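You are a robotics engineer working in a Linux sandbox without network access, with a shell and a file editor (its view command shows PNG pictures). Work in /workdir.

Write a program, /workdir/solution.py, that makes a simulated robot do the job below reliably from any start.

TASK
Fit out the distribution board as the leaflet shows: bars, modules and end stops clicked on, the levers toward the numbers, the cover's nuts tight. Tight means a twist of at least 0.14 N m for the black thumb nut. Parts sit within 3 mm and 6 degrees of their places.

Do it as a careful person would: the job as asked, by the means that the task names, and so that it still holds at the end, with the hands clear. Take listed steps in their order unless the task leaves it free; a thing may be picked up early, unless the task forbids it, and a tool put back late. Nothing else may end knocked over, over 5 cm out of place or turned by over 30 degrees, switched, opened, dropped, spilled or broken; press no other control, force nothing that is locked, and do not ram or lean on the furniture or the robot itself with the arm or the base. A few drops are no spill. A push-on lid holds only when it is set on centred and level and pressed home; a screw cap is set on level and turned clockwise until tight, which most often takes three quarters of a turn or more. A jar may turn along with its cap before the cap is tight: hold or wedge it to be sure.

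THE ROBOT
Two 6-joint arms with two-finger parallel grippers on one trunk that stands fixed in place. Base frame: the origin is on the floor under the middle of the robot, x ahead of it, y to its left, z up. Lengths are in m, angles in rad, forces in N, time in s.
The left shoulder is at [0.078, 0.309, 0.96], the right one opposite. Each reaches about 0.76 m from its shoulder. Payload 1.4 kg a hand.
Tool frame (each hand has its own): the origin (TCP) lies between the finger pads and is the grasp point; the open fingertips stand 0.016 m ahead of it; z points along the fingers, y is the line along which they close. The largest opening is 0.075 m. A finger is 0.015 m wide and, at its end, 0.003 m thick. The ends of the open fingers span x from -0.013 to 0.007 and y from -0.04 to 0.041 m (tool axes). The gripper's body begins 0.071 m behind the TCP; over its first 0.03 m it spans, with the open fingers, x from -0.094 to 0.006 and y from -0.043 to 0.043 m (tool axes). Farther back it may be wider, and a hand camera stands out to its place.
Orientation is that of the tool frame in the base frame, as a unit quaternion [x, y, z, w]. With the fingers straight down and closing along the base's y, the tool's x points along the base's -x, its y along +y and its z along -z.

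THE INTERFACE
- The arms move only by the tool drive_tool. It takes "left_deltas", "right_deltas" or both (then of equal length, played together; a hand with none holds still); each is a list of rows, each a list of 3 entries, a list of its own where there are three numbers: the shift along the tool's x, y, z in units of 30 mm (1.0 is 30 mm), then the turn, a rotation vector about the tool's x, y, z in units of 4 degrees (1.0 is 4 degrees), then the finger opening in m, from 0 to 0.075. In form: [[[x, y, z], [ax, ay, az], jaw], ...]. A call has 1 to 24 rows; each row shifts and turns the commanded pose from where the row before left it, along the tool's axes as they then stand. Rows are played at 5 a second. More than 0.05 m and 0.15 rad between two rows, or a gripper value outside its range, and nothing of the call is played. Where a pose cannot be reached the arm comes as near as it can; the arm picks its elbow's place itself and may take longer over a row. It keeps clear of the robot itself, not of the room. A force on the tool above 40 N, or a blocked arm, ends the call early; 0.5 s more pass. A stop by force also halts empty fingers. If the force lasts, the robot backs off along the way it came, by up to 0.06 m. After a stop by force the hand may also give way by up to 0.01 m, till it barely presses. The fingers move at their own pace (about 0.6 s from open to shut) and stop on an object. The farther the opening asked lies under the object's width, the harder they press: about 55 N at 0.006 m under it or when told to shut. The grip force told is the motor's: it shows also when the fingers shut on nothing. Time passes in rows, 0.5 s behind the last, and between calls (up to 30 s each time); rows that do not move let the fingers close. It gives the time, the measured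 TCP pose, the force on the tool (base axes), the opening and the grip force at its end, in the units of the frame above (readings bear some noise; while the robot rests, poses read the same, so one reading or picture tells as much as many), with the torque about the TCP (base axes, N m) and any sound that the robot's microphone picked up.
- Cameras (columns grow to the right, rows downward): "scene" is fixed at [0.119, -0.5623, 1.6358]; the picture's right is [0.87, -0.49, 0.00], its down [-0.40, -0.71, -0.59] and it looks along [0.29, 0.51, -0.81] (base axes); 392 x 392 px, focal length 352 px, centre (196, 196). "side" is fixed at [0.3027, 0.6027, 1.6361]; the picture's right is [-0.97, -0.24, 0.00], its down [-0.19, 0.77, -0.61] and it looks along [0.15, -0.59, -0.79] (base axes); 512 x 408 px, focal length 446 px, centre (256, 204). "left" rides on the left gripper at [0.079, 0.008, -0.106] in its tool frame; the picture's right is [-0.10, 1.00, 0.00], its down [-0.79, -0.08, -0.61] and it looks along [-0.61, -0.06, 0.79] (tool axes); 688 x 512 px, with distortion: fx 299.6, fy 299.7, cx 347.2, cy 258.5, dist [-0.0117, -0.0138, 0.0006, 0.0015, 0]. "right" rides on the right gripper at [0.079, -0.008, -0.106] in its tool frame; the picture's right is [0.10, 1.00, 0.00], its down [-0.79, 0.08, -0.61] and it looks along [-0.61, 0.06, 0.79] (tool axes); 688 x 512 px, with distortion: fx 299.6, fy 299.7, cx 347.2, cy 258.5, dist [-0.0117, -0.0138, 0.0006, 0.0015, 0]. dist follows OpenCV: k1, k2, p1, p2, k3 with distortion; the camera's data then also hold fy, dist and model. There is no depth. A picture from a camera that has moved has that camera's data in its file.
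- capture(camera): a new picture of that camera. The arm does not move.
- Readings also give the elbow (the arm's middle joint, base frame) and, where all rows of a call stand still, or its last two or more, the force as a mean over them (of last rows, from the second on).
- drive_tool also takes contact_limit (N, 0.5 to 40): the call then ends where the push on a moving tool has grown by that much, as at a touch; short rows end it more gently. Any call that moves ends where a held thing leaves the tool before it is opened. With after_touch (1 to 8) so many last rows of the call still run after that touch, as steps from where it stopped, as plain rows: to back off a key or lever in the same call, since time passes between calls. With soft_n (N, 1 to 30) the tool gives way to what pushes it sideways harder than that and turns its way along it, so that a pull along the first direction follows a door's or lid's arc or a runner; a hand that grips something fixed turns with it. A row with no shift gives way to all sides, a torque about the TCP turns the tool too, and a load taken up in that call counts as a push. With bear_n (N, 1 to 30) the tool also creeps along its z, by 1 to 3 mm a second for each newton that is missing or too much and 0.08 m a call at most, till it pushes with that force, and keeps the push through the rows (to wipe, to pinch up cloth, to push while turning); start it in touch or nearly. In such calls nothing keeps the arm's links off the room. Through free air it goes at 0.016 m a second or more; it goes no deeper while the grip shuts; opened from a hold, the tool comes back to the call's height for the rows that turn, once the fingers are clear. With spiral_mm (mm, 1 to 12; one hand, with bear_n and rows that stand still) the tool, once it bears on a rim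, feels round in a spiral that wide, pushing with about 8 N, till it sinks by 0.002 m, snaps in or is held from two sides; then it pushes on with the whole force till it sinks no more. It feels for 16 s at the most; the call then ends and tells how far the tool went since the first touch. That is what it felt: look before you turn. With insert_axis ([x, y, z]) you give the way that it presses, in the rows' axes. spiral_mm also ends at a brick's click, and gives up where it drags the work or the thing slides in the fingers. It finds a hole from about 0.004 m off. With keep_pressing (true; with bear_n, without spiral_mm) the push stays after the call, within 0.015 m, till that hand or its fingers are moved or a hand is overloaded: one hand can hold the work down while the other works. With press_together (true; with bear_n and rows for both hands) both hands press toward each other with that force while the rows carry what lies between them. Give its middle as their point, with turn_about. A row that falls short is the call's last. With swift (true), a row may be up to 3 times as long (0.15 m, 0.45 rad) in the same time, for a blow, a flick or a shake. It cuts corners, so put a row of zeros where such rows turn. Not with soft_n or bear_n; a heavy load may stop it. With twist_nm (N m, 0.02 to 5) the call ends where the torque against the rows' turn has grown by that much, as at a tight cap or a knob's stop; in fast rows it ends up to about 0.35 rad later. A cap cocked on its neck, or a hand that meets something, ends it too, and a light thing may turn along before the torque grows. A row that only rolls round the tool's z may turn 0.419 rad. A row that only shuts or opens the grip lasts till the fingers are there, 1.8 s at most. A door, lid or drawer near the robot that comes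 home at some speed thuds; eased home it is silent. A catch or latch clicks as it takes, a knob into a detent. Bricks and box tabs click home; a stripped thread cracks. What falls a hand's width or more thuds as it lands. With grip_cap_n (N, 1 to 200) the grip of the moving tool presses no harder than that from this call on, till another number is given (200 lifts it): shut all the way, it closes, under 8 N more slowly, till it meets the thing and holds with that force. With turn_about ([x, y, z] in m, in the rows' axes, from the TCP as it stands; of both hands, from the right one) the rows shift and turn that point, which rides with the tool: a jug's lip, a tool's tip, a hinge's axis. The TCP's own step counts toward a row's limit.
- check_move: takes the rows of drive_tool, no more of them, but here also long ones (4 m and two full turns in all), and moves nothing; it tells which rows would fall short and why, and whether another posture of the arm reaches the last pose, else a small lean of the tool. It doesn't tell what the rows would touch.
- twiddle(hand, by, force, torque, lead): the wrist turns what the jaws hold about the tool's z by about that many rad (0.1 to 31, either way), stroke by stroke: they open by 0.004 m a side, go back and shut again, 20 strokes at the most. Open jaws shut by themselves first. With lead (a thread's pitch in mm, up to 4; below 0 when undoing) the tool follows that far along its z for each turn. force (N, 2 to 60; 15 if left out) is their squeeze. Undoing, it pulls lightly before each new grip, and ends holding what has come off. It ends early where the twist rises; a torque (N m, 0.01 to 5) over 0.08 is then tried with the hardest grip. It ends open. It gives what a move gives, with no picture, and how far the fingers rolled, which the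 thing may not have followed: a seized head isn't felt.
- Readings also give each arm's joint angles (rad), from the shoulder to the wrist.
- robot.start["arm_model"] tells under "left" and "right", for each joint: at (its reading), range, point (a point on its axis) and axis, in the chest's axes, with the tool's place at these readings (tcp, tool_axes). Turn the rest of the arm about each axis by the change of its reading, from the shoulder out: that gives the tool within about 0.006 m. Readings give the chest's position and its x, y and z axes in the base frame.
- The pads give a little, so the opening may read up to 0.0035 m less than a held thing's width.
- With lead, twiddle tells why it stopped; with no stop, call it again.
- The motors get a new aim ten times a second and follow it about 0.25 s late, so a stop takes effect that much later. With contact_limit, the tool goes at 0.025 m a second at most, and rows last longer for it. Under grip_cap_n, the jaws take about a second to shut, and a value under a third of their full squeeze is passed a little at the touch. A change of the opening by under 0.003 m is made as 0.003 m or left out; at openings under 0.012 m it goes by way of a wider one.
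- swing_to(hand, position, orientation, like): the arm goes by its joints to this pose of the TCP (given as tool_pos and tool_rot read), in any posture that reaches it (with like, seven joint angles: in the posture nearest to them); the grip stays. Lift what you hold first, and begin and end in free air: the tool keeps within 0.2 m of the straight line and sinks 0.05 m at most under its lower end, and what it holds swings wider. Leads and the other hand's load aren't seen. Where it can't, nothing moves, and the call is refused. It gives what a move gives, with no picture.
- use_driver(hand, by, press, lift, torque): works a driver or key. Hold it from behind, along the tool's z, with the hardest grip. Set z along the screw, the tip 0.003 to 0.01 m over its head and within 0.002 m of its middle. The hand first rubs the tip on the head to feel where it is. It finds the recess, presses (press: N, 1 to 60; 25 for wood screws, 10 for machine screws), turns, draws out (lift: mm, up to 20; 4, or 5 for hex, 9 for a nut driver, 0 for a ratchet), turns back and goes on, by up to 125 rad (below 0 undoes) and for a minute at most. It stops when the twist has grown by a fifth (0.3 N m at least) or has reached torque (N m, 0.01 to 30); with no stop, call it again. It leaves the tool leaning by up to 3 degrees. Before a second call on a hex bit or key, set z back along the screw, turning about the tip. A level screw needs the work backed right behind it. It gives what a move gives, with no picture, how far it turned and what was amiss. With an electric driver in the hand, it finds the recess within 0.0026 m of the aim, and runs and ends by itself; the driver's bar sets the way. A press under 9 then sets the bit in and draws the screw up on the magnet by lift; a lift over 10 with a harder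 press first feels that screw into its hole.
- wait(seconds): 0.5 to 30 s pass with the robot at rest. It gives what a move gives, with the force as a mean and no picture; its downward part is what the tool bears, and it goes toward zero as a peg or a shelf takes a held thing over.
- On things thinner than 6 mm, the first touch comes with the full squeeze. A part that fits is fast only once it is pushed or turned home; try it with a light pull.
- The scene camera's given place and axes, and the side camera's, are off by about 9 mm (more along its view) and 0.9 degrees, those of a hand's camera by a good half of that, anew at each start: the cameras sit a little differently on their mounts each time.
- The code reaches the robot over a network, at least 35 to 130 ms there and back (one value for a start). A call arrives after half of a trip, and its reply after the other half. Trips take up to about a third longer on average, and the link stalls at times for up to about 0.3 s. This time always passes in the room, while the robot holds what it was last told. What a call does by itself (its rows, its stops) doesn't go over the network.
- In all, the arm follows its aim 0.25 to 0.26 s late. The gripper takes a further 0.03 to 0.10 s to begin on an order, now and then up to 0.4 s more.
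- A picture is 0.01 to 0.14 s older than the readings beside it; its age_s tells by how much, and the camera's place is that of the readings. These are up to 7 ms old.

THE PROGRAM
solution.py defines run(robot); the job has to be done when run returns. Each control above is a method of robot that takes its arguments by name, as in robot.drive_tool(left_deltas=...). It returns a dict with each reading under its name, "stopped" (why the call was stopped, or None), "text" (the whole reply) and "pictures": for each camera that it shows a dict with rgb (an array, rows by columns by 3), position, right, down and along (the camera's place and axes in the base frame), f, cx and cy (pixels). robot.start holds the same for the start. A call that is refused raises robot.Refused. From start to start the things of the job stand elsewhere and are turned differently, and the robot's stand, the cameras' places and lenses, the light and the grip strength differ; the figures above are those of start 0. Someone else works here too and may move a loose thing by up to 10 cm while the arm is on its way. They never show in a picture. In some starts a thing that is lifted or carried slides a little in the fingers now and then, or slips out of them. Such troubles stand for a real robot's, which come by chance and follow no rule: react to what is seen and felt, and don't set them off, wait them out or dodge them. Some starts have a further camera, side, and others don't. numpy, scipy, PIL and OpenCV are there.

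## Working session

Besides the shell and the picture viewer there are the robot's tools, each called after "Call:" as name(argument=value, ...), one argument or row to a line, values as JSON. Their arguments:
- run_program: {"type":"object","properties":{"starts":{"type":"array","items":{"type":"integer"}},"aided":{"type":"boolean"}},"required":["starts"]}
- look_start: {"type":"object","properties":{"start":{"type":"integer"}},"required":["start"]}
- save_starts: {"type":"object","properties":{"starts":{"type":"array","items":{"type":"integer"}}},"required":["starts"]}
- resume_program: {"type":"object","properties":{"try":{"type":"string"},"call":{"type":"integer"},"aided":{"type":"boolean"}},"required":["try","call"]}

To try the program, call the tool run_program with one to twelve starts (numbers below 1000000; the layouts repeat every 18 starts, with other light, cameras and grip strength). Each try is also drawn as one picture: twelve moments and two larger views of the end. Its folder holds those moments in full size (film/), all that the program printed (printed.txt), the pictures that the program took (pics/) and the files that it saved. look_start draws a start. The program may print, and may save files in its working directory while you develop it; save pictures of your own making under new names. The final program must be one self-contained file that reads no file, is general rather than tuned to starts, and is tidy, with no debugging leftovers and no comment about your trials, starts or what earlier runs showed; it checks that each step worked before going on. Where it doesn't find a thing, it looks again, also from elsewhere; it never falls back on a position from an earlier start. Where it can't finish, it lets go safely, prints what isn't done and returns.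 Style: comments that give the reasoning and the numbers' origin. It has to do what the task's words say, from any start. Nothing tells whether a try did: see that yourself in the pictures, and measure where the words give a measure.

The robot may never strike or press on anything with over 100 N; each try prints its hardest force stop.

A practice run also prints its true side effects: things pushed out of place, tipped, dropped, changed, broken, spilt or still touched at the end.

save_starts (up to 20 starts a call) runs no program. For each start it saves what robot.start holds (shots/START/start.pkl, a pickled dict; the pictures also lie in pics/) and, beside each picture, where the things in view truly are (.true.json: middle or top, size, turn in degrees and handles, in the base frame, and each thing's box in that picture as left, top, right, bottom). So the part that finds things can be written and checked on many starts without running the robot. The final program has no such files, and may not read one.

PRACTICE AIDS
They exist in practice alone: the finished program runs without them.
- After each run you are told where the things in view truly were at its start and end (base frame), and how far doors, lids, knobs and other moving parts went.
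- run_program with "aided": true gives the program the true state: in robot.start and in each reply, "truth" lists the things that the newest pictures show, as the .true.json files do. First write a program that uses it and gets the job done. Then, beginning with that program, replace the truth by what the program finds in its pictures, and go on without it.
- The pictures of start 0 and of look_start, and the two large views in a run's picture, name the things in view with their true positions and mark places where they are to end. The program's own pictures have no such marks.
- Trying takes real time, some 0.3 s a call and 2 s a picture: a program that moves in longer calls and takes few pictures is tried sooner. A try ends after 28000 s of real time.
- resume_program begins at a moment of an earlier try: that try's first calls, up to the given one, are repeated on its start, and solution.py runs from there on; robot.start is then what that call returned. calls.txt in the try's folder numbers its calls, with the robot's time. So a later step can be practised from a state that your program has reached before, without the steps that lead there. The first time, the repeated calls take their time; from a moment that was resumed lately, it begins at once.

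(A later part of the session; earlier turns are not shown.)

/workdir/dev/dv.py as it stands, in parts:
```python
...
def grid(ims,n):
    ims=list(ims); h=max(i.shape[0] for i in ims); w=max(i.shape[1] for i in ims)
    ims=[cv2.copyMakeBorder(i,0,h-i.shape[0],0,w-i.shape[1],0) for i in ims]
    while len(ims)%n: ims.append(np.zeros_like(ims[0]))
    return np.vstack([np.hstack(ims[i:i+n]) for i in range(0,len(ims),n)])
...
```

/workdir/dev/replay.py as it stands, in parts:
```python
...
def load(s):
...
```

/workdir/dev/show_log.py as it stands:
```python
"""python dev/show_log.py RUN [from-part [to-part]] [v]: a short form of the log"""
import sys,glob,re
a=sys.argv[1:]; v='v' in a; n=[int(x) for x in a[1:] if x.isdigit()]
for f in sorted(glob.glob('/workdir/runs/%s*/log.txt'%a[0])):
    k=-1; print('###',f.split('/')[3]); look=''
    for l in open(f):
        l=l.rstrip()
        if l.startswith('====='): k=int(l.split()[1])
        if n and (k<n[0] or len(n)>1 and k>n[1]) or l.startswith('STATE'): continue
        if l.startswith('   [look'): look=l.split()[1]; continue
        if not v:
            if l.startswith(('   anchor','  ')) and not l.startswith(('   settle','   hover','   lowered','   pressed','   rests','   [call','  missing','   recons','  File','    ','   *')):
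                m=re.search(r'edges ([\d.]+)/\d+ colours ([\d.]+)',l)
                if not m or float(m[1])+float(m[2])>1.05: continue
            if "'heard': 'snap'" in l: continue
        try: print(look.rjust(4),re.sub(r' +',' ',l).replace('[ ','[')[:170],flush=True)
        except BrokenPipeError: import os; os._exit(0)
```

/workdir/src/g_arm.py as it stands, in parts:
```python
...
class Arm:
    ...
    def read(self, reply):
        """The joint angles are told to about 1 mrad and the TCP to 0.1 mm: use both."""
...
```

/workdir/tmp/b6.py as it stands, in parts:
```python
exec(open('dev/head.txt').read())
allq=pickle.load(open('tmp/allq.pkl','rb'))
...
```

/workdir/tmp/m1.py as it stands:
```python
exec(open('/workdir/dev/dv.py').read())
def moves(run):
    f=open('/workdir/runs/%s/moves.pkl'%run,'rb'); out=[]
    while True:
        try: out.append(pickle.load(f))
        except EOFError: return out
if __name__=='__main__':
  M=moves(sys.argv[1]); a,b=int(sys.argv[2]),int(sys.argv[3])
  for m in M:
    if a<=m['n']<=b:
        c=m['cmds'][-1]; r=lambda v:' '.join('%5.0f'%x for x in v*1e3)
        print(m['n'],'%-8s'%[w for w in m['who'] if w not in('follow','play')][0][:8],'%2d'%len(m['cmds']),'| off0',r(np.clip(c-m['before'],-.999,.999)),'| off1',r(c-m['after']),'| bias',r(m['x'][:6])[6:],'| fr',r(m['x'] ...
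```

```bash
cd /workdir; ls tmp/*.png | head -40; grep STATE runs/041_start9/log.txt | tail -8; grep -n -B3 -A3 'busbar' runs/041_start9/log.txt | grep -E "PLAN|call" | tail -8
```

```text
tmp/a.png
tmp/b.png
tmp/bb0.png
tmp/bb1.png
tmp/bb10.png
tmp/bb11.png
tmp/bb12.png
tmp/bb13.png
tmp/bb14.png
tmp/bb15.png
tmp/bb16.png
tmp/bb17.png
tmp/bb2.png
tmp/bb3.png
tmp/bb4.png
tmp/bb5.png
tmp/bb6.png
tmp/bb7.png
tmp/bb8.png
tmp/bb9.png
tmp/c.png
tmp/det0.png
tmp/det1.png
tmp/det2.png
tmp/det3.png
tmp/det4.png
tmp/det5.png
tmp/det6.png
tmp/det7.png
tmp/det8.png
tmp/det9.png
tmp/m0.png
tmp/m1.png
tmp/o.png
tmp/wide0.png
tmp/wide1.png
tmp/wide10.png
tmp/wide11.png
tmp/wide12.png
tmp/wide13.png
STATE a774 at call 774 t 1120.9
STATE a782 at call 782 t 1130.5
STATE p16 at call 797 t 1147.4
STATE a797 at call 797 t 1147.4
STATE a806 at call 806 t 1162.5
STATE a820 at call 820 t 1184.4
STATE a905 at call 905 t 1285.1
STATE a988 at call 988 t 1382.2
978-STATE a806 at call 806 t 1162.5
979:PLAN busbar ofL47/20 taR44/6 fiR10/6 1.7 t=1162 call 806 cpu 220
993-STATE a820 at call 820 t 1184.4
994:PLAN busbar fiR11/6 0.4 t=1184 call 820 cpu 223
1060-STATE a905 at call 905 t 1285.1
1061:PLAN busbar fiR6/6 0.3 t=1285 call 905 cpu 227
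1124-STATE a988 at call 988 t 1382.2
1125:PLAN busbar fiR2/6 0.4 t=1382 call 988 cpu 231
```

```bash
cd /workdir; python dev/looks.py 041_start9 820 822 827 $(grep -o 'look 9[0-9]* ' runs/041_start9/log.txt | tail -1 | cut -d' ' -f2) z 2>&1 | tail -1; sed -n 994,1012p runs/041_start9/log.txt | cut -c1-170; ls runs/041_start9/film
```

```text
KeyError: 827
PLAN busbar fiR11/6 0.4 t=1184 call 820 cpu 223
   anchor 0.82/347 [-0.44   0.581 -0.008] [-0.144  0.059  0.165]
   held busbar edges 0.65/0 colours 0.72 shown 0.88 [-0.5  0.  -0.6][0.2 0.4 0.3] wide 0.58 [-0.2 -0.1 -1.1][-2.7  0.8  0.5]
   [look 822 right]
   * alike busbar 1.38 bus 0.39 bus 0.43
   anchor 0.81/247 [-0.497  0.218  0.03 ] [-0.033 -0.013 -0.008]
   held busbar edges 0.74/0 colours 0.74 shown 0.88 [-0.3 -0.2 -1. ][-0.1  0.5  0.1] wide 0.71 [-0.3 -0.3 -0.9][-0.4  0.7  0.1]
   [look 826 right]
   settle 4 [-1.604 -0.426 -1.391] miss 1.7 room 0.63 [-3.1 -2.3  0. ]
   hover off [-1.6 -0.4  9. ] turn [-0.1  0.3  0.1] F [-3.1 -2.3  0. ] w 5.2 [ 0.446 -0.068  0.805]
   lowered off [-0.3  0.1 -0.4] turn [-0.1  0.1  0.1] F [ 0.8 -0.8  3.8] w 5.2 [ 0.448 -0.068  0.796] aim [0. 0.]
   pressed off [-0.3  0.  -0.7] turn [ 0.4 -0.6  0.1] F [-2.3 -1.8  3.6] w 5.2 [ 0.448 -0.068  0.796] False
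   settle 4 [-1.977 -1.442 -2.458] miss 2.6 room 0.63 [-3.8 -1.3  1. ]
   hover off [-1.7 -2.4  7.9] turn [-0.4  0.3 -0. ] F [-3.8 -1.3  1. ] w 5.2 [ 0.446 -0.069  0.804]
   lowered off [-1.8 -1.7  6.1] turn [-0.3  0.2  0.1] F [2.7 1.4 6.1] w 5.2 [ 0.446 -0.069  0.803] aim [ 0.2 -1. ]
   pressed off [-1.4 -1.8 -0.4] turn [ 0.2 -0.3  0.2] F [-5.3 -2.7 -0.7] w 5.2 [ 0.448 -0.069  0.796] False
   anchor 0.76/258 [ 0.416 -0.291  0.201] [ 0.059  0.044 -0.08 ]
   held busbar edges 0.62/0 colours 0.74 shown 0.89 [-0.5 -0.1 -0.7][ 0.2 -0.4  0.1] wide 0.61 [-0.3 -0.1 -1.1][ 0.7 -0.4  0.1]
   [look 841 right]
00_0s.png
01_67s.png
02_113s.png
03_172s.png
04_245s.png
05_346s.png
06_484s.png
07_666s.png
08_912s.png
09_1068s.png
10_1247s.png
11_1417s.png
```

```bash
cd /workdir; python dev/looks.py 041_start9 822 826 841 $(grep -o 'look 9[0-9]* ' runs/041_start9/log.txt | tail -1 | cut -d' ' -f2) 2>&1 | tail -1; ls runs/005_start0/ runs/00[0-9]*/pics 2>/dev/null | head -30 | tr '\n' ' '
```

```text
runs/002_start1/pics: 000_left.json 000_left.png 000_right.json 000_right.png 000_scene.json 000_scene.png 000_side.json 000_side.png  runs/003_start0/pics: 000_left.json 000_left.png 000_right.json 000_right.png 000_scene.json 000_scene.png 000_side.json 000_side.png 004_right.json 004_right.png 007_right.json 007_right.png 009_right.json 009_right.png 011_right.json 011_right.png 014_right.json 014_right.png 016_right.json 
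```

View /workdir/tmp/a.png

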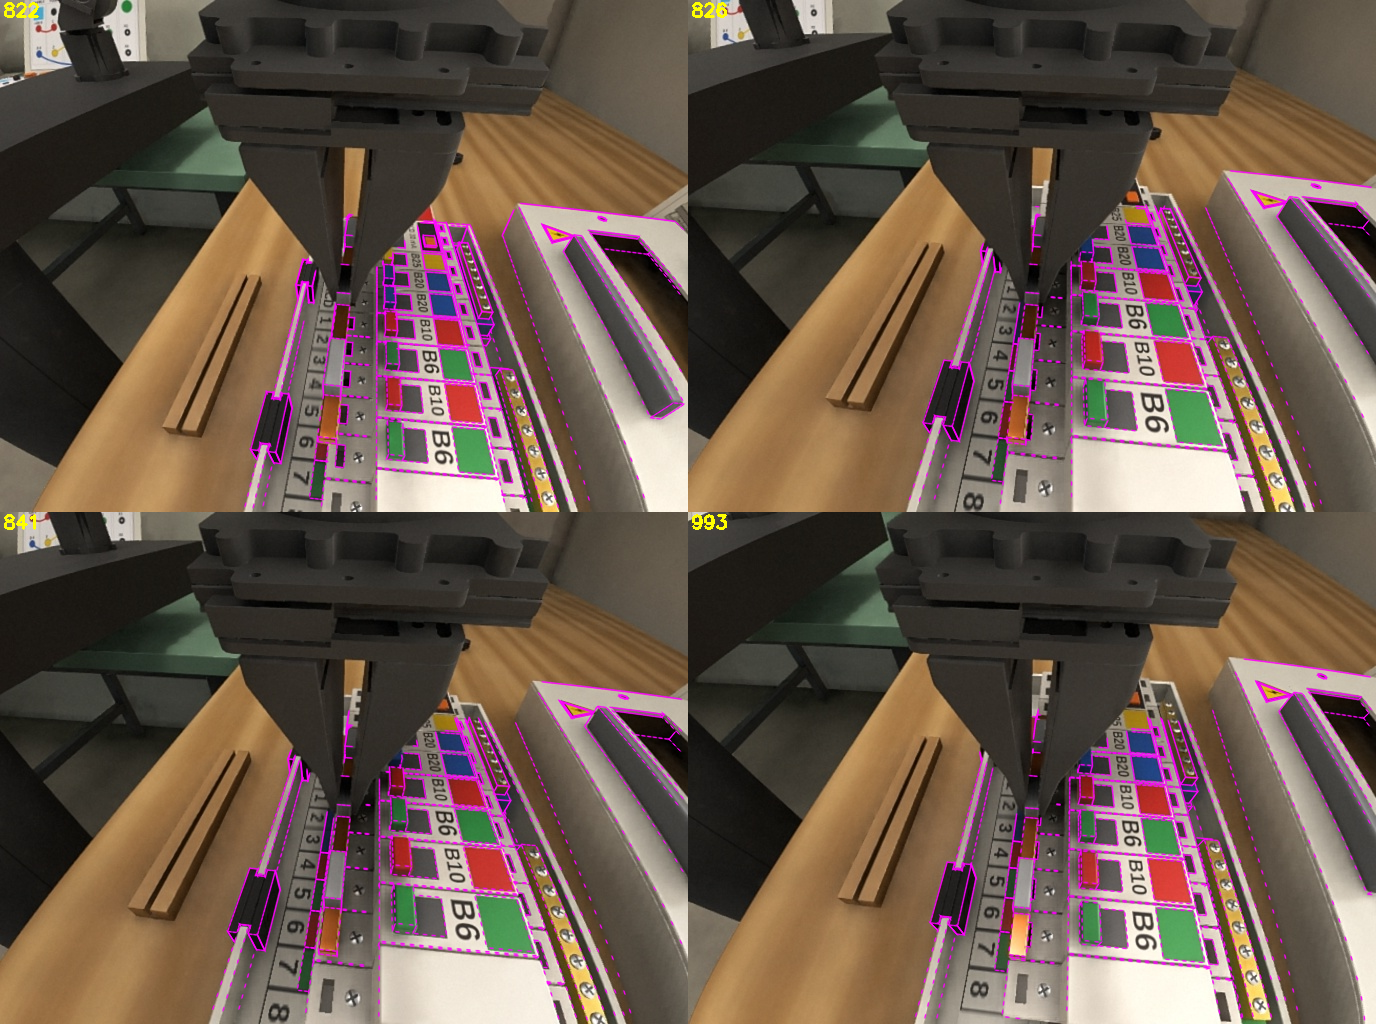

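```bash
cd /workdir; ls runs/003_start0/pics runs/004*/pics | grep png | tr '\n' ' '; python - <<'E'
exec(open('dev/head.txt').read())
import json
ims=[]
for f in sorted(glob.glob('runs/00[34]_start0/pics/*.png')):
    if '000_' in f: continue
    p=json.load(open(f.replace('.png','.json'))); 
    if p['along'][0]>0.4: im=cv2.imread(f); cv2.putText(im,f[5:],(3,16),0,.6,(0,255,255),2); ims.append(cv2.resize(im,None,fx=.5,fy=.5))
print(len(ims)); cv2.imwrite('tmp/a.png',grid(ims[:16],4))
E
```

```text
000_left.png 000_right.png 000_scene.png 000_side.png 004_right.png 007_right.png 009_right.png 011_right.png 014_right.png 016_right.png 018_right.png 021_right.png 023_right.png 025_right.png 028_right.png 029_side.png 000_left.png 000_right.png 000_scene.png 000_side.png 004_right.png 009_right.png 014_right.png 018_right.png 023_right.png 028_right.png 032_right.png 037_right.png 042_right.png 050_left.png 055_left.png 060_left.png 23
```

View /workdir/tmp/a.png

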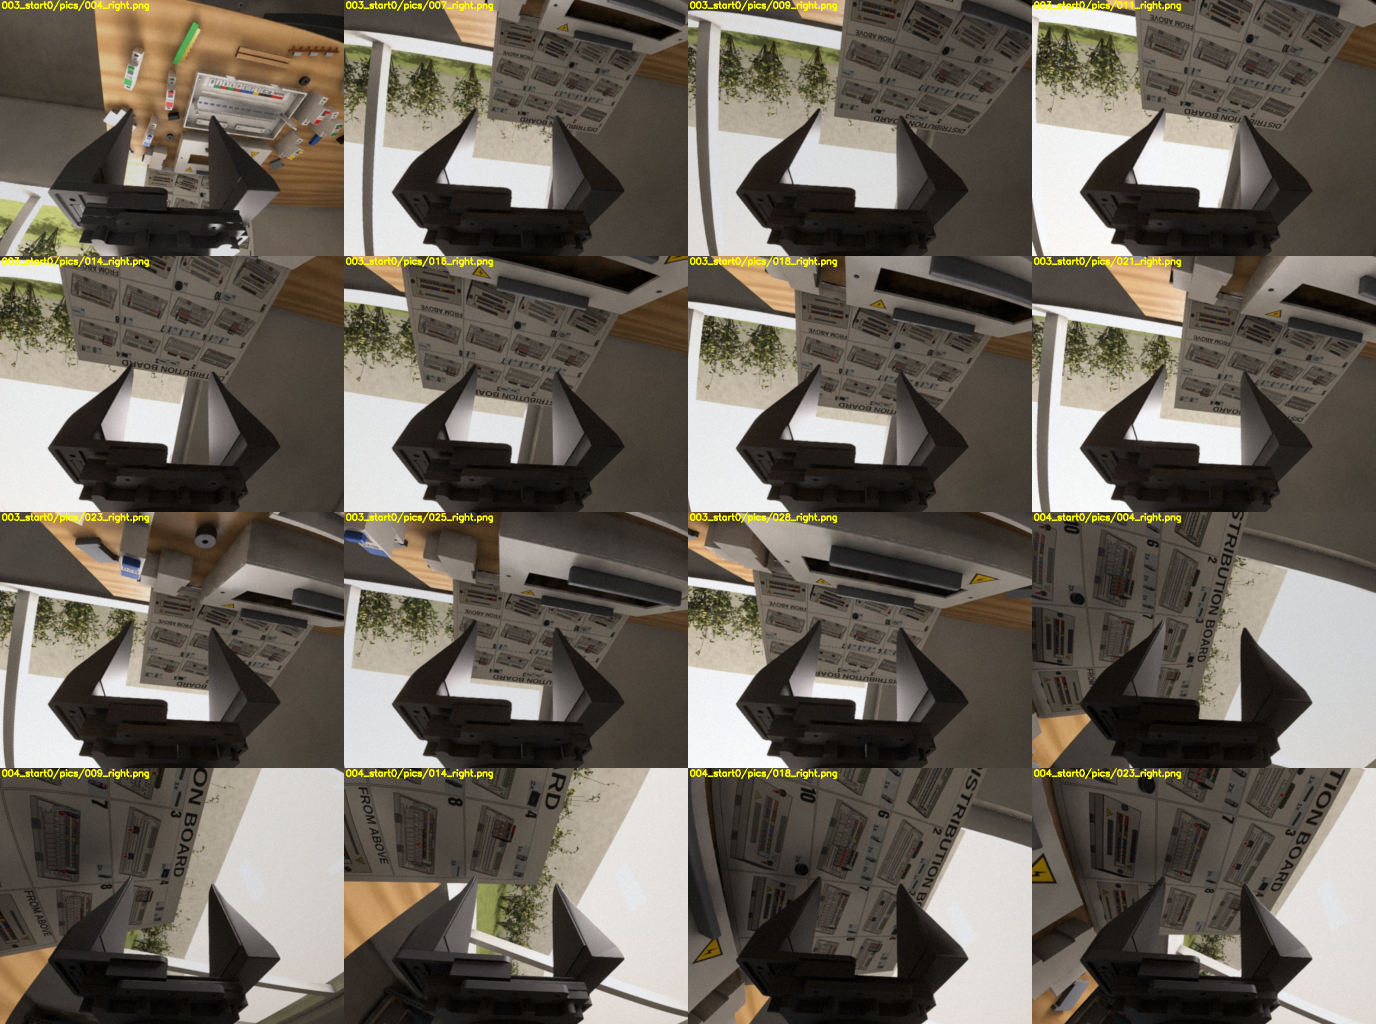

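```bash
cd /workdir; python - <<'E'
import cv2,numpy as np
ims=[]
for f,b in(('014',(30,20,330,400)),('009',(0,0,420,400))):
    im=cv2.imread('runs/004_start0/pics/%s_right.png'%f)[b[1]:b[3],b[0]:b[2]]; im=cv2.rotate(im,cv2.ROTATE_90_COUNTERCLOCKWISE)
    im=np.clip((im/255.)**.8*255*2.2,0,255).astype('u1'); ims.append(cv2.resize(im,None,fx=2.2,fy=2.2,interpolation=cv2.INTER_CUBIC))
h=max(i.shape[0] for i in ims); cv2.imwrite('tmp/a.png',np.hstack([cv2.copyMakeBorder(i,0,h-i.shape[0],0,0,0) for i in ims]))
E
```

```text
(no output)
```

View /workdir/tmp/a.png

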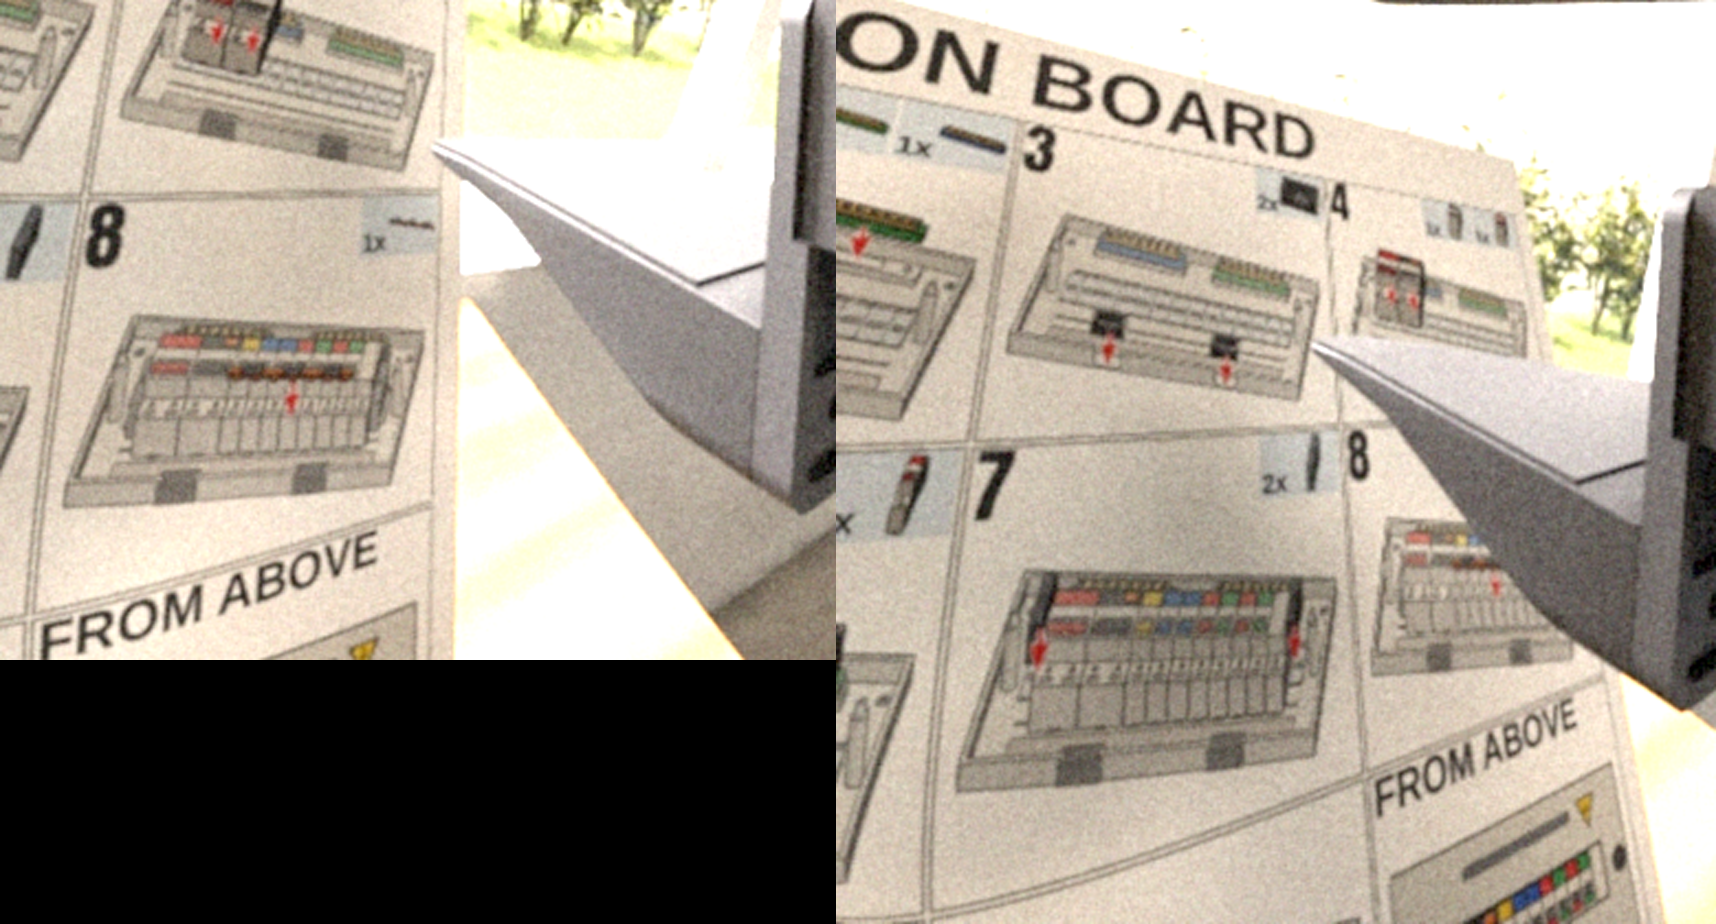

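```bash
cd /workdir; python dev/show_log.py 041_start2 4 15 | grep -v -E '^ *[0-9]* +(cover|[a-z]+ [a-z]+|busbar) \[|alike|settle' | cut -c1-190 | head -130
```

```text
### 041_start2
     ===== 4 main switch
     PLAN main switch piL40/45 seL50/45 piL20/45 fiL20/45 1.6 t=280 call 177 cpu 89
 187 PLAN main switch seL50/45 piL20/45 fiL20/45 1.4 t=295 call 187 cpu 91
 194 PLAN main switch piL20/45 fiL20/45 0.2 t=309 call 194 cpu 92
 203 PLAN main switch fiL19/45 0.1 t=320 call 203 cpu 93
 224  rests [0.326 1.116 0.21 ] [0.332 -0.087 -0.217] 1.43
 224 ===== 5 leakage breaker
 224 PLAN leakage breaker drR25/0! inf t=350 call 224 cpu 95
 234 PLAN leakage breaker piR50/45 seR40/45 piR20/45 fiR20/45 1.6 t=366 call 234 cpu 97
 241 PLAN leakage breaker seR40/45 piR20/45 fiR20/45 1.4 t=379 call 241 cpu 98
 248 PLAN leakage breaker piR20/45 fiR20/45 0.3 t=392 call 248 cpu 99
 259 PLAN leakage breaker fiR20/45 0.2 t=408 call 259 cpu 101
 264  [call 270 drive_tool] stopped in row 6 (right hand): the force on the tool passed its limit at 40 N (the readings are from after the stop); the commanded pose is now the
 264 leakage breaker: the right arm was stopped: stopped in row 6 (right hand): the force on the tool passed its limit at 40 N (the readings are from after the stop); the comm
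 264 PLAN leakage breaker fiR20/45 0.2 t=427 call 271 cpu 102
 293  rests [0.025 -0.139 0.249] [-0.062 0.023 -0.053] 1.54
 293 ===== 6 yellow breaker
 293 PLAN yellow breaker piL20/45 seL20/45 piR40/45 fiR40/45 2.1 t=452 call 293 cpu 105
 298 yellow breaker: the fingers do not get round the yellow breaker
 298 PLAN yellow breaker piL20/45 seL20/45 piR40/45 fiR40/45 2.1 t=466 call 300 cpu 106
 312 PLAN yellow breaker seL20/45 piR40/45 fiR40/45 2.2 t=477 call 312 cpu 108
 318 PLAN yellow breaker piR40/45 fiR40/45 1.1 t=488 call 318 cpu 109
 329 PLAN yellow breaker fiR40/45 0.8 t=504 call 329 cpu 110
 344  rests [0.236 -0.998 0.51 ] [-0.367 -0.014 0.19 ] 1.64
 344 ===== 7 blue breaker
 344 PLAN blue breaker piL0/45 seL0/45 piR40/45 fiR40/45 2.0 t=524 call 344 cpu 113
 349  locate blue breaker edges 0.55/221 colours 0.40 shown 0.96 [-0.015 0.96 -0.121] [-0.017 -0. 0.136]
 352 PLAN blue breaker seL0/45 piR40/45 fiR40/45 2.0 t=538 call 352 cpu 115
 352  held blue breaker edges 0.58/0 colours 0.42 shown 0.96 [-0. -0. -0.][0.2 0.2 -0.1] wide 0.58 [-0. -0. -0.][0.3 0.2 -0. ]
 358 PLAN blue breaker piR40/45 fiR40/45 1.0 t=547 call 358 cpu 116
 369 PLAN blue breaker fiR40/45 0.9 t=564 call 369 cpu 117
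 385  rests [0.029 0.986 0.742] [-0.233 -0.073 0.563] 1.66
 385 ===== 8 blue breaker
 385 PLAN blue breaker piR10/18 seR10/18 piR40/45 fiR40/45 2.2 t=586 call 385 cpu 120
 397 PLAN blue breaker seR10/18 piR40/45 fiR40/45 2.0 t=599 call 397 cpu 122
 403 PLAN blue breaker piR40/45 fiR40/45 1.0 t=610 call 403 cpu 123
 410 PLAN blue breaker fiR40/45 0.8 t=619 call 410 cpu 124
 426  rests [0.234 -0.73 0.548] [-0.322 -0.086 -0.327] 1.69
 426 ===== 9 red breaker
 426 PLAN red breaker piR10/45 fiR10/45 1.8 t=640 call 426 cpu 126
 437 PLAN red breaker fiR10/45 1.5 t=654 call 437 cpu 127
 451  rests [0.237 0.322 0.643] [0.233 -0.262 -0.002] 1.70
 451 ===== 10 green breaker
 451 PLAN green breaker piR20/45 fiR20/45 1.0 t=672 call 451 cpu 129
 459 PLAN green breaker fiR20/45 0.9 t=681 call 459 cpu 130
 475  rests [0.178 -0.445 0.643] [-0.083 -0.06 0.172] 1.67
 475 ===== 11 red breaker
 475 PLAN red breaker piR40/45 fiR40/45 1.0 t=700 call 475 cpu 132
 486 PLAN red breaker fiR40/45 0.8 t=715 call 486 cpu 133
 524  rests [0.114 -0.31 0.333] [-0.328 -0.022 0.027] 1.65
 524 ===== 12 green breaker
 524 PLAN green breaker piL10/45 seL10/45 piR10/45 fiR10/45 1.8 t=761 call 524 cpu 136
 529  locate green breaker edges 0.62/242 colours 0.37 shown 0.99 [-0.16 0.179 -0.042] [0.033 0.043 0.349]
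 529  held green breaker edges 0.64/0 colours 0.36 shown 0.97 [-0.3 0. -0.4][-0.1 0. 0.1] wide 0.64 [-0.3 -0. -0.5][-0.2 -0. 0. ]
 537 PLAN green breaker seL10/45 piR10/45 fiR10/45 1.7 t=778 call 537 cpu 138
 543 PLAN green breaker piR10/45 fiR10/45 0.7 t=789 call 543 cpu 139
 555 PLAN green breaker fiR10/45 0.7 t=805 call 555 cpu 141
 571  rests [-0.081 -0.196 0.627] [0.326 0.053 0.063] 1.74
 571 ===== 13 blank module
 571 PLAN blank module piR10/45 fiR10/45 0.5 t=825 call 571 cpu 143
 580 PLAN blank module fiR9/45 0.4 t=838 call 580 cpu 144
 595  rests [0.477 0.248 -0.727] [0.856 -0.176 -0.105] 1.74
 595 ===== 14 end stop
 595 PLAN end stop drL40/0! inf t=862 call 595 cpu 147
 604 PLAN end stop piL40/35 ofL69/35 taR54/48 seR0/48 piL40/48 fiL40/48 4.4 t=879 call 604 cpu 150
 616 PLAN end stop ofL53/35 taR53/48 seR20/48 piL40/48 fiL40/48 3.6 t=894 call 616 cpu 152
 629 PLAN end stop seR21/48 piL40/48 fiL40/48 2.2 t=915 call 629 cpu 156
 635 PLAN end stop piL40/48 fiL40/48 1.2 t=925 call 635 cpu 158
 645 PLAN end stop fiL40/48 0.8 t=943 call 645 cpu 160
 650  held end stop edges 0.30/0 colours 0.75 shown 0.63 [0.2 -0.2 0.1][0.1 0. -0.1] wide 0.62 [-2.5 -0.2 -4.5][-0.4 3.5 -0. ]
 650  * slid [-2.5 -0.2 -4.5][-0.4 3.5 -0. ] 0.30 0.62
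 662 PLAN end stop fiL43/48 1.0 t=968 call 663 cpu 162
 665 PLAN end stop fiL43/48 1.0 t=970 call 665 cpu 163
 667  held end stop edges 0.21/0 colours 0.74 shown 0.72 [0. -0. 0.][-0. -0.1 0. ] wide 0.57 [9. -0.4 -1.6][0.8 5.9 0.1]
 667  * slid [9. -0.4 -1.6][0.8 5.9 0.1] 0.21 0.57
 672 PLAN end stop seL49/48 piL40/48 fiL40/48 2.4 t=981 call 673 cpu 166
 672  held end stop edges 0.38/0 colours 0.51 shown 0.98 [-0.1 -0.4 -0.2][0. 0.2 -0.2] wide 0.68 [-5.4 0.1 2.5][-0.1 -11.5 -0.4]
 672  * slid [-5.4 0.1 2.5][-0.1 -11.5 -0.4] 0.38 0.68
 679 PLAN end stop piL40/48 fiL40/48 1.2 t=992 call 679 cpu 168
 687 PLAN end stop fiL40/48 0.8 t=1001 call 687 cpu 170
 699  rests [1.234 2.979 -3.117] [-0.536 0.52 -1.482] 1.13
 699 ===== 15 end stop
 699 PLAN end stop piR30/35 ofR60/35 taL51/48 seL20/48 piR10/48 fiR10/48 3.6 t=1019 call 699 cpu 174
 711 PLAN end stop ofR60/35 taL51/48 seL20/48 piR10/48 fiR10/48 2.9 t=1036 call 711 cpu 177
 725 PLAN end stop seL20/48 piR10/48 fiR10/48 1.5 t=1058 call 725 cpu 181
 731 PLAN end stop piR10/48 fiR10/48 0.4 t=1069 call 731 cpu 183
 745 PLAN end stop fiR10/48 0.3 t=1090 call 745 cpu 185
 761  rests [-0.343 -7.606 4.574] [6.419 -0.289 0.164] 1.10
```

```bash
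cd /workdir; sed -n '/call 259 cpu/,/rests/p' runs/041_start2/log.txt | grep -v STATE| cut -c1-200 | head -40; python tmp/m1.py 041_start2 264 272;  echo; sed -n '/call 645 cpu/,/===== 15/p' runs/041_start2/log.txt | grep -v -E "STATE|anchor"| cut -c1-200 | head -60
```

```text
PLAN leakage breaker fiR20/45 0.2 t=408 call 259 cpu 101
   anchor 0.76/394 [ 0.318  0.421 -0.083] [ 0.075 -0.023 -0.093]
   held leakage breaker edges 0.70/0 colours 0.79 shown 0.97 [-0.1 -0.  -0.1][0.3 0.2 0.1] wide 0.70 [-0.  -0.  -0.2][0.4 0.2 0.3]
   [look 261 right]
   * alike leakage breaker 1.49 mai 1.32 mai 1.17 lea 1.22
   anchor 0.76/450 [0.458 0.164 0.098] [ 0.059  0.015 -0.123]
   held leakage breaker edges 0.67/0 colours 0.78 shown 0.97 [-0.  -0.  -0.1][0.2 0.2 0.2] wide 0.67 [-0.  -0.  -0.1][0.4 0.2 0.4]
   [look 264 right]
   settle 4 [-2.181 -1.678 -2.454] miss 2.8 room 0.57 [-2.8 -1.1 -4.4]
   hover off [-2.2 -2.7  5.5] turn [-0.1  0.3  0.1] F [-2.8 -1.1 -4.4] w 44.6 [0.484 0.009 0.789]
   lowered off [-1.8 -0.9  0.6] turn [-0.1  0.2  0. ] F [-9.3 -5.9  1. ] w 44.6 [0.485 0.011 0.786] aim [0. 0.]
   [call 270 drive_tool] stopped in row 6 (right hand): the force on the tool passed its limit at 40 N (the readings are from after the stop); the commanded pose is now the measured one {'stopped in r
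leakage breaker: the right arm was stopped: stopped in row 6 (right hand): the force on the tool passed its limit at 40 N (the readings are from after the stop); the commanded pose is now the measured
PLAN leakage breaker fiR20/45 0.2 t=427 call 271 cpu 102
   anchor 0.74/394 [1.681 0.048 1.081] [ 0.042 -0.15  -0.035]
   held leakage breaker edges 0.71/0 colours 0.79 shown 0.96 [-0.1 -0.1 -0.2][0.2 0.1 0.1] wide 0.71 [-0.  -0.  -0.2][0.3 0.1 0.3]
   [look 274 right]
   * alike leakage breaker 1.50 mai 1.33 mai 1.18 lea 1.24
   settle 3 [1.214 1.107 0.356] miss 1.6 room 0.22 [6.7 4.7 0.1]
   anchor 0.74/450 [-0.474  0.095 -0.66 ] [ 0.047  0.099 -0.052]
   held leakage breaker edges 0.67/0 colours 0.78 shown 0.97 [-0.1 -0.  -0.2][0.2 0.3 0.2] wide 0.67 [-0.1  0.  -0.2][0.3 0.3 0.3]
   [look 279 right]
   hover off [ 0.6 -0.7 10.1] turn [ 0.1 -0.5  0.1] F [ 2.5  1.3 -0.6] w 44.6 [0.487 0.011 0.795]
   lowered off [2.  0.5 4.7] turn [ 0.2 -0.7  0. ] F [1.5 0.5 3. ] w 44.6 [0.488 0.012 0.79 ] aim [0. 0.]
   pressed off [ 2.1 -0.2  5.2] turn [ 0.3 -0.8 -0.1] F [9.  5.8 3.3] w 44.6 [0.488 0.012 0.79 ] False
   settle 4 [-0.645 -1.803 -3.625] miss 2.2 room 0.58 [-12.8  -7.   -3.5]
   hover off [-0.9 -2.6  4.4] turn [-0.2  0.2 -0.2] F [-12.8  -7.   -3.5] w 44.6 [0.484 0.011 0.789]
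   lowered off [-1.   1.4  1.5] turn [ 0.4  0.3 -0. ] F [0.3 0.5 1. ] w 44.6 [0.485 0.014 0.787] aim [-0.3  0.2]
   [call 290 drive_tool] None {'heard': 'snap'}
   pressed off [-0.8  0.5 -0.6] turn [0.  0.3 0.1] F [-12.   -7.3  -1.3] w 44.6 [0.485 0.014 0.785] True
   anchor 0.78/450 [-0.606 -0.109 -0.174] [-0.043  0.083 -0.015]
   [look 293 right]
   locate leakage breaker edges 0.73/329 colours 0.81 shown 1.00 [ 0.04  -0.099  0.252] [-0.062  0.023 -0.053]
   rests [ 0.025 -0.139  0.249] [-0.062  0.023 -0.053] 1.54
265 settle    2 | off0     6    19   -45    11     0     9 | off1     2     9   -24     6     1     5 | bias   -11    -3    -2    -1    -1 | fr    17     8     8     8     5
266 settle    1 | off0    -2    -9   -28   -12     3    -2 | off1     0   -10   -17   -12     2    -1 | bias   -12    -7    -4    -1    -1 | fr    17     8     8     8     5
267 settle    1 | off0     4    -9    -4   -14     0     4 | off1     3    -9   -18    -4     1     2 | bias   -12    -7    -5    -1    -1 | fr    17     8     8     8     5
268 settle    1 | off0     3   -13   -27    12     2    -5 | off1     2   -11   -27     9     2    -1 | bias   -12    -6    -3    -1    -1 | fr    17     8     7     8     5
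269 fit_in    3 | off0     4    26    -8   -28     1     7 | off1     1    17   -10   -14    -1     2 | bias   -12    -7    -3    -1     0 | fr    17     8     7     8     5
270 press    10 | off0     1    13     7     2     1    -0 | off1     2    16    -1    12     4     1 | bias   -12    -7    -3    -1     0 | fr    17     8     7     8     5
271 rise     13 | off0    -1    42  -484   438    -1    -3 | off1    -1     8   -44    13    -3     0 | bias   -12    -7    -3    -1     0 | fr    17     8     7     8     5

PLAN end stop fiL40/48 0.8 t=943 call 645 cpu 160
   held end stop edges 0.72/0 colours 0.64 shown 0.97 [ 0.2 -0.2  0. ][ 0.1  0.2 -0. ] wide 0.59 [ 0.7 -0.6 -0.5][-0.4 -3.5 -0.3]
   [look 647 left]
   held end stop edges 0.39/0 colours 0.74 shown 0.72 [ 0.2 -0.3  0. ][ 0.1  0.2 -0.1] wide 0.40 [ 5.3 -0.3 -4.9][ 0.6 19.3  0.1]
   [look 650 left]
   hover off [-0.3  0.7 10.8] turn [-0.1  0.1 -0.1] F [5.2 0.8 0.9] w 47.2 [0.485 0.079 0.777]
   lowered off [-0.2  0.9 -0.5] turn [ 0.  -0.2 -0.1] F [0.1 0.8 2.8] w 47.2 [0.485 0.079 0.767] aim [0. 0.]
   pressed off [-0.4  0.8 -0.3] turn [ 0.1 -0.2 -0.1] F [-4.3  1.7  2.3] w 47.2 [0.485 0.079 0.767] False
   settle 4 [1.108 0.328 1.02 ] miss 1.2 room 0.87 [-2.8  1.1 -1.9]
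   hover off [ 1.1 -0.   9. ] turn [ 0.   0.1 -0.2] F [-2.8  1.1 -1.9] w 47.2 [0.487 0.078 0.775]
   lowered off [ 0.5 -1.2  3. ] turn [-0.2 -0.3 -0.2] F [ 0.9 -0.4  3.5] w 47.2 [0.486 0.077 0.77 ] aim [ 0. -1.]
   pressed off [-0.6  0.9  0.5] turn [ 0.5  0.1 -0.2] F [ 3.4 -1.3  0.6] w 47.2 [0.485 0.079 0.767] False
   held end stop edges 0.30/0 colours 0.75 shown 0.63 [ 0.2 -0.2  0.1][ 0.1  0.  -0.1] wide 0.62 [-2.5 -0.2 -4.5][-0.4  3.5 -0. ]
   * slid [-2.5 -0.2 -4.5][-0.4  3.5 -0. ] 0.30 0.62
   [look 662 left]
PLAN end stop fiL43/48 1.0 t=968 call 663 cpu 162
   held end stop edges 0.60/0 colours 0.64 shown 0.97 [ 3.2 -0.3  2.8][ 0.1 -0.8 -0. ] wide 0.59 [2.8 0.  4. ][ 1.5 -3.5  0.5]
   [look 665 left]
PLAN end stop fiL43/48 1.0 t=970 call 665 cpu 163
   held end stop edges 0.59/0 colours 0.66 shown 0.97 [ 3.1 -0.3  2.7][ 0.1 -0.2 -0. ] wide 0.58 [ 3.3 -0.2  3.2][ 0.4 -4.3  0.3]
   [look 667 left]
   settle 3 [ 1.077 -0.78   2.166] miss 1.5 room 0.81 [-7.2  0.7 -1.1]
   held end stop edges 0.21/0 colours 0.74 shown 0.72 [ 0. -0.  0.][-0.  -0.1  0. ] wide 0.57 [ 9.  -0.4 -1.6][0.8 5.9 0.1]
   * slid [ 9.  -0.4 -1.6][0.8 5.9 0.1] 0.21 0.57
   [look 672 left]
PLAN end stop seL49/48 piL40/48 fiL40/48 2.4 t=981 call 673 cpu 166
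   held end stop edges 0.38/0 colours 0.51 shown 0.98 [-0.1 -0.4 -0.2][ 0.   0.2 -0.2] wide 0.68 [-5.4  0.1  2.5][ -0.1 -11.5  -0.4]
   * slid [-5.4  0.1  2.5][ -0.1 -11.5  -0.4] 0.38 0.68
   [look 675 left]
   [look 679 left]
   locate end stop edges 0.75/123 colours 0.69 shown 1.00 [ 1.204 -0.842 -0.866] [-0.086 -0.201 -0.053]
PLAN end stop piL40/48 fiL40/48 1.2 t=992 call 679 cpu 168
   [look 681 left]
   locate end stop edges 0.70/124 colours 0.68 shown 1.00 [ 0.046  1.197 -0.239] [-0.019 -0.041  0.045]
   [look 683 left]
   locate end stop edges 0.72/101 colours 0.72 shown 1.00 [ 0.361 -1.742  0.242] [0.006 0.031 0.429]
   closed 47.2 on 48.0 miss [-0.543  2.294 -0.349]
   held end stop edges 0.71/0 colours 0.68 shown 0.98 [-1.1 -0.1 -0.5][ 0.1 -0.3 -0.2] wide 0.60 [-0.6 -0.1 -1.1][-0.2 -2.1 -0.6]
   [look 687 left]
PLAN end stop fiL40/48 0.8 t=1001 call 687 cpu 170
   held end stop edges 0.64/0 colours 0.64 shown 0.97 [-1.  -0.2 -0.7][ 0.   0.1 -0. ] wide 0.63 [-0.8 -0.4 -0.9][ 0.4 -2.   0.1]
   [look 689 left]
   held end stop edges 0.41/0 colours 0.75 shown 0.72 [-0.4  0.1 -0.6][ 0.1  1.3 -0.2] wide 0.38 [ 2.3 -0.2  3.4][ 0.1 -0.5  0.1]
   [look 692 left]
   hover off [-0.5  0.4  9.3] turn [ 0.1 -0.1  0.2] F [ 2.4 -0.4  0.6] w 47.2 [0.484 0.076 0.776]
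   lowered off [ 1.  -0.2  0.7] turn [-0.1 -0.4  0.1] F [ 0.4 -1.1  3.1] w 47.2 [0.485 0.076 0.768] aim [0. 0.]
   [call 696 drive_tool] None {'heard': 'snap'}
   pressed off [ 0.7 -2.4 -0.2] turn [ 0.1 -0.5 -0.1] F [-5.9  0.3  0.8] w 47.2 [0.485 0.073 0.767] True
   [look 699 left]
   locate end stop edges 0.46/106 colours 0.66 shown 0.73 [ 1.433  3.197 -3.134] [-0.535  0.521 -1.484]
   rests [ 1.234  2.979 -3.117] [-0.536  0.52  -1.482] 1.13
===== 15 end stop
```

```bash
cd /workdir; for r in 041_start2 041_start9 041_start0; do awk '/^=====/{name=$2" "$3" "$4} /pressed.*True/{match($0,/w [0-9.]+ \[[^]]*\]/); print name, substr($0,RSTART,RLENGTH), $0 ~ /x/ ? "" : substr($0,12,24)}' runs/$r/log.txt; done; python dev/looks.py 041_start2 647 650 662 692 z
```

```text
0 blue bar w 11.9 [0.406 0.446 0.743] off [-1.  -1.4 -0.5] tur
1 green bar w 12.2 [0.406 0.446 0.743] off [ 0.2  1.3 -0.6] tur
4 main switch w 44.6 [0.485 0.05  0.785] off [ 0.8  2.4 -0.6] tur
5 leakage breaker w 44.6 [0.485 0.014 0.785] off [-0.8  0.5 -0.6] tur
6 yellow breaker w 44.6 [ 0.485 -0.013  0.785] off [ 0.5 -1.3 -0. ] tur
7 blue breaker w 44.6 [ 0.485 -0.031  0.785] off [-0.1 -0.6  0.4] tur
8 blue breaker w 44.6 [ 0.485 -0.049  0.785] off [ 0.1 -0.  -0.4] tur
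9 red breaker w 44.6 [ 0.485 -0.067  0.785] off [-0.  -0.7 -0.5] tur
10 green breaker w 44.6 [ 0.485 -0.085  0.785] off [-0.1 -0.  -1.1] tur
11 red breaker w 44.6 [ 0.485 -0.103  0.785] off [ 0.4  0.3 -0.1] tur
12 green breaker w 44.6 [ 0.485 -0.121  0.785] off [ 0.8 -1.1 -0.3] tur
13 blank module w 43.9 [ 0.485 -0.14   0.782] off [-0.2 -1.3 -0.7] tur
14 end stop w 47.2 [0.485 0.073 0.767] off [ 0.7 -2.4 -0.2] tur
15 end stop w 46.9 [0.485 0.073 0.767] off [-0.5 -1.1 -1.9] tur
0 blue bar w 11.8 [0.319 0.055 0.743] off [-1.5 -0.  -0.1] tur
1 green bar w 11.8 [0.319 0.055 0.743] off [ 0.2 -3.2  1.8] tur
4 main switch w 44.8 [0.485 0.048 0.785] off [ 0.7  0.5 -0.4] tur
5 leakage breaker w 44.8 [0.485 0.014 0.785] off [-0.9  1.  -0.3] tur
6 yellow breaker w 44.8 [ 0.485 -0.013  0.785] off [-1.   0.3  0.6] tur
7 blue breaker w 44.4 [ 0.485 -0.031  0.785] off [-1.1  1.6 -0.2] tur
8 blue breaker w 44.4 [ 0.485 -0.049  0.785] off [ 0.1 -1.   0.2] tur
9 red breaker w 44.4 [ 0.485 -0.067  0.785] off [-0.7  0.2 -0.1] tur
10 green breaker w 44.4 [ 0.485 -0.085  0.785] off [ 0.6 -0.4 -0.2] tur
11 red breaker w 44.4 [ 0.485 -0.103  0.785] off [ 0.2 -0.1  0.6] tur
12 green breaker w 44.4 [ 0.485 -0.121  0.785] off [-0.7 -0.5  0.1] tur
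13 blank module w 44.0 [ 0.485 -0.139  0.782] off [-0.7  1.8 -0.5] tur
14 end stop w 47.4 [0.485 0.073 0.767] off [ 0.4 -1.2 -1.3] tur
15 end stop w 47.0 [0.485 0.073 0.767] off [ 0.2 -0.  -1.9] tur
0 blue bar w 12.0 [0.313 0.073 0.743] off [-2.4  1.3 -1. ] tur
1 green bar w 12.2 [0.313 0.073 0.743] off [-0.   0.2 -2.5] tur
4 main switch w 35.5 [0.485 0.05  0.785] off [1.  1.8 0.7] turn [
5 leakage breaker w 44.6 [0.485 0.014 0.785] off [-1.1 -0.5 -0.4] tur
6 yellow breaker w 44.4 [ 0.485 -0.013  0.785] off [ 0.4 -0.3  0. ] tur
7 blue breaker w 44.4 [ 0.485 -0.032  0.785] off [-1.4  2.2  0.1] tur
8 blue breaker w 44.4 [ 0.485 -0.049  0.785] off [-1.1  0.8  0.5] tur
9 red breaker w 44.4 [ 0.485 -0.067  0.785] off [-0.7  0.1  0.2] tur
10 green breaker w 44.4 [ 0.485 -0.085  0.785] off [-0.3  0.9  0.7] tur
11 red breaker w 44.4 [ 0.485 -0.103  0.785] off [-0.4  0.2  0.3] tur
12 green breaker w 44.4 [ 0.485 -0.121  0.785] off [-0.9  2.1  0.2] tur
```

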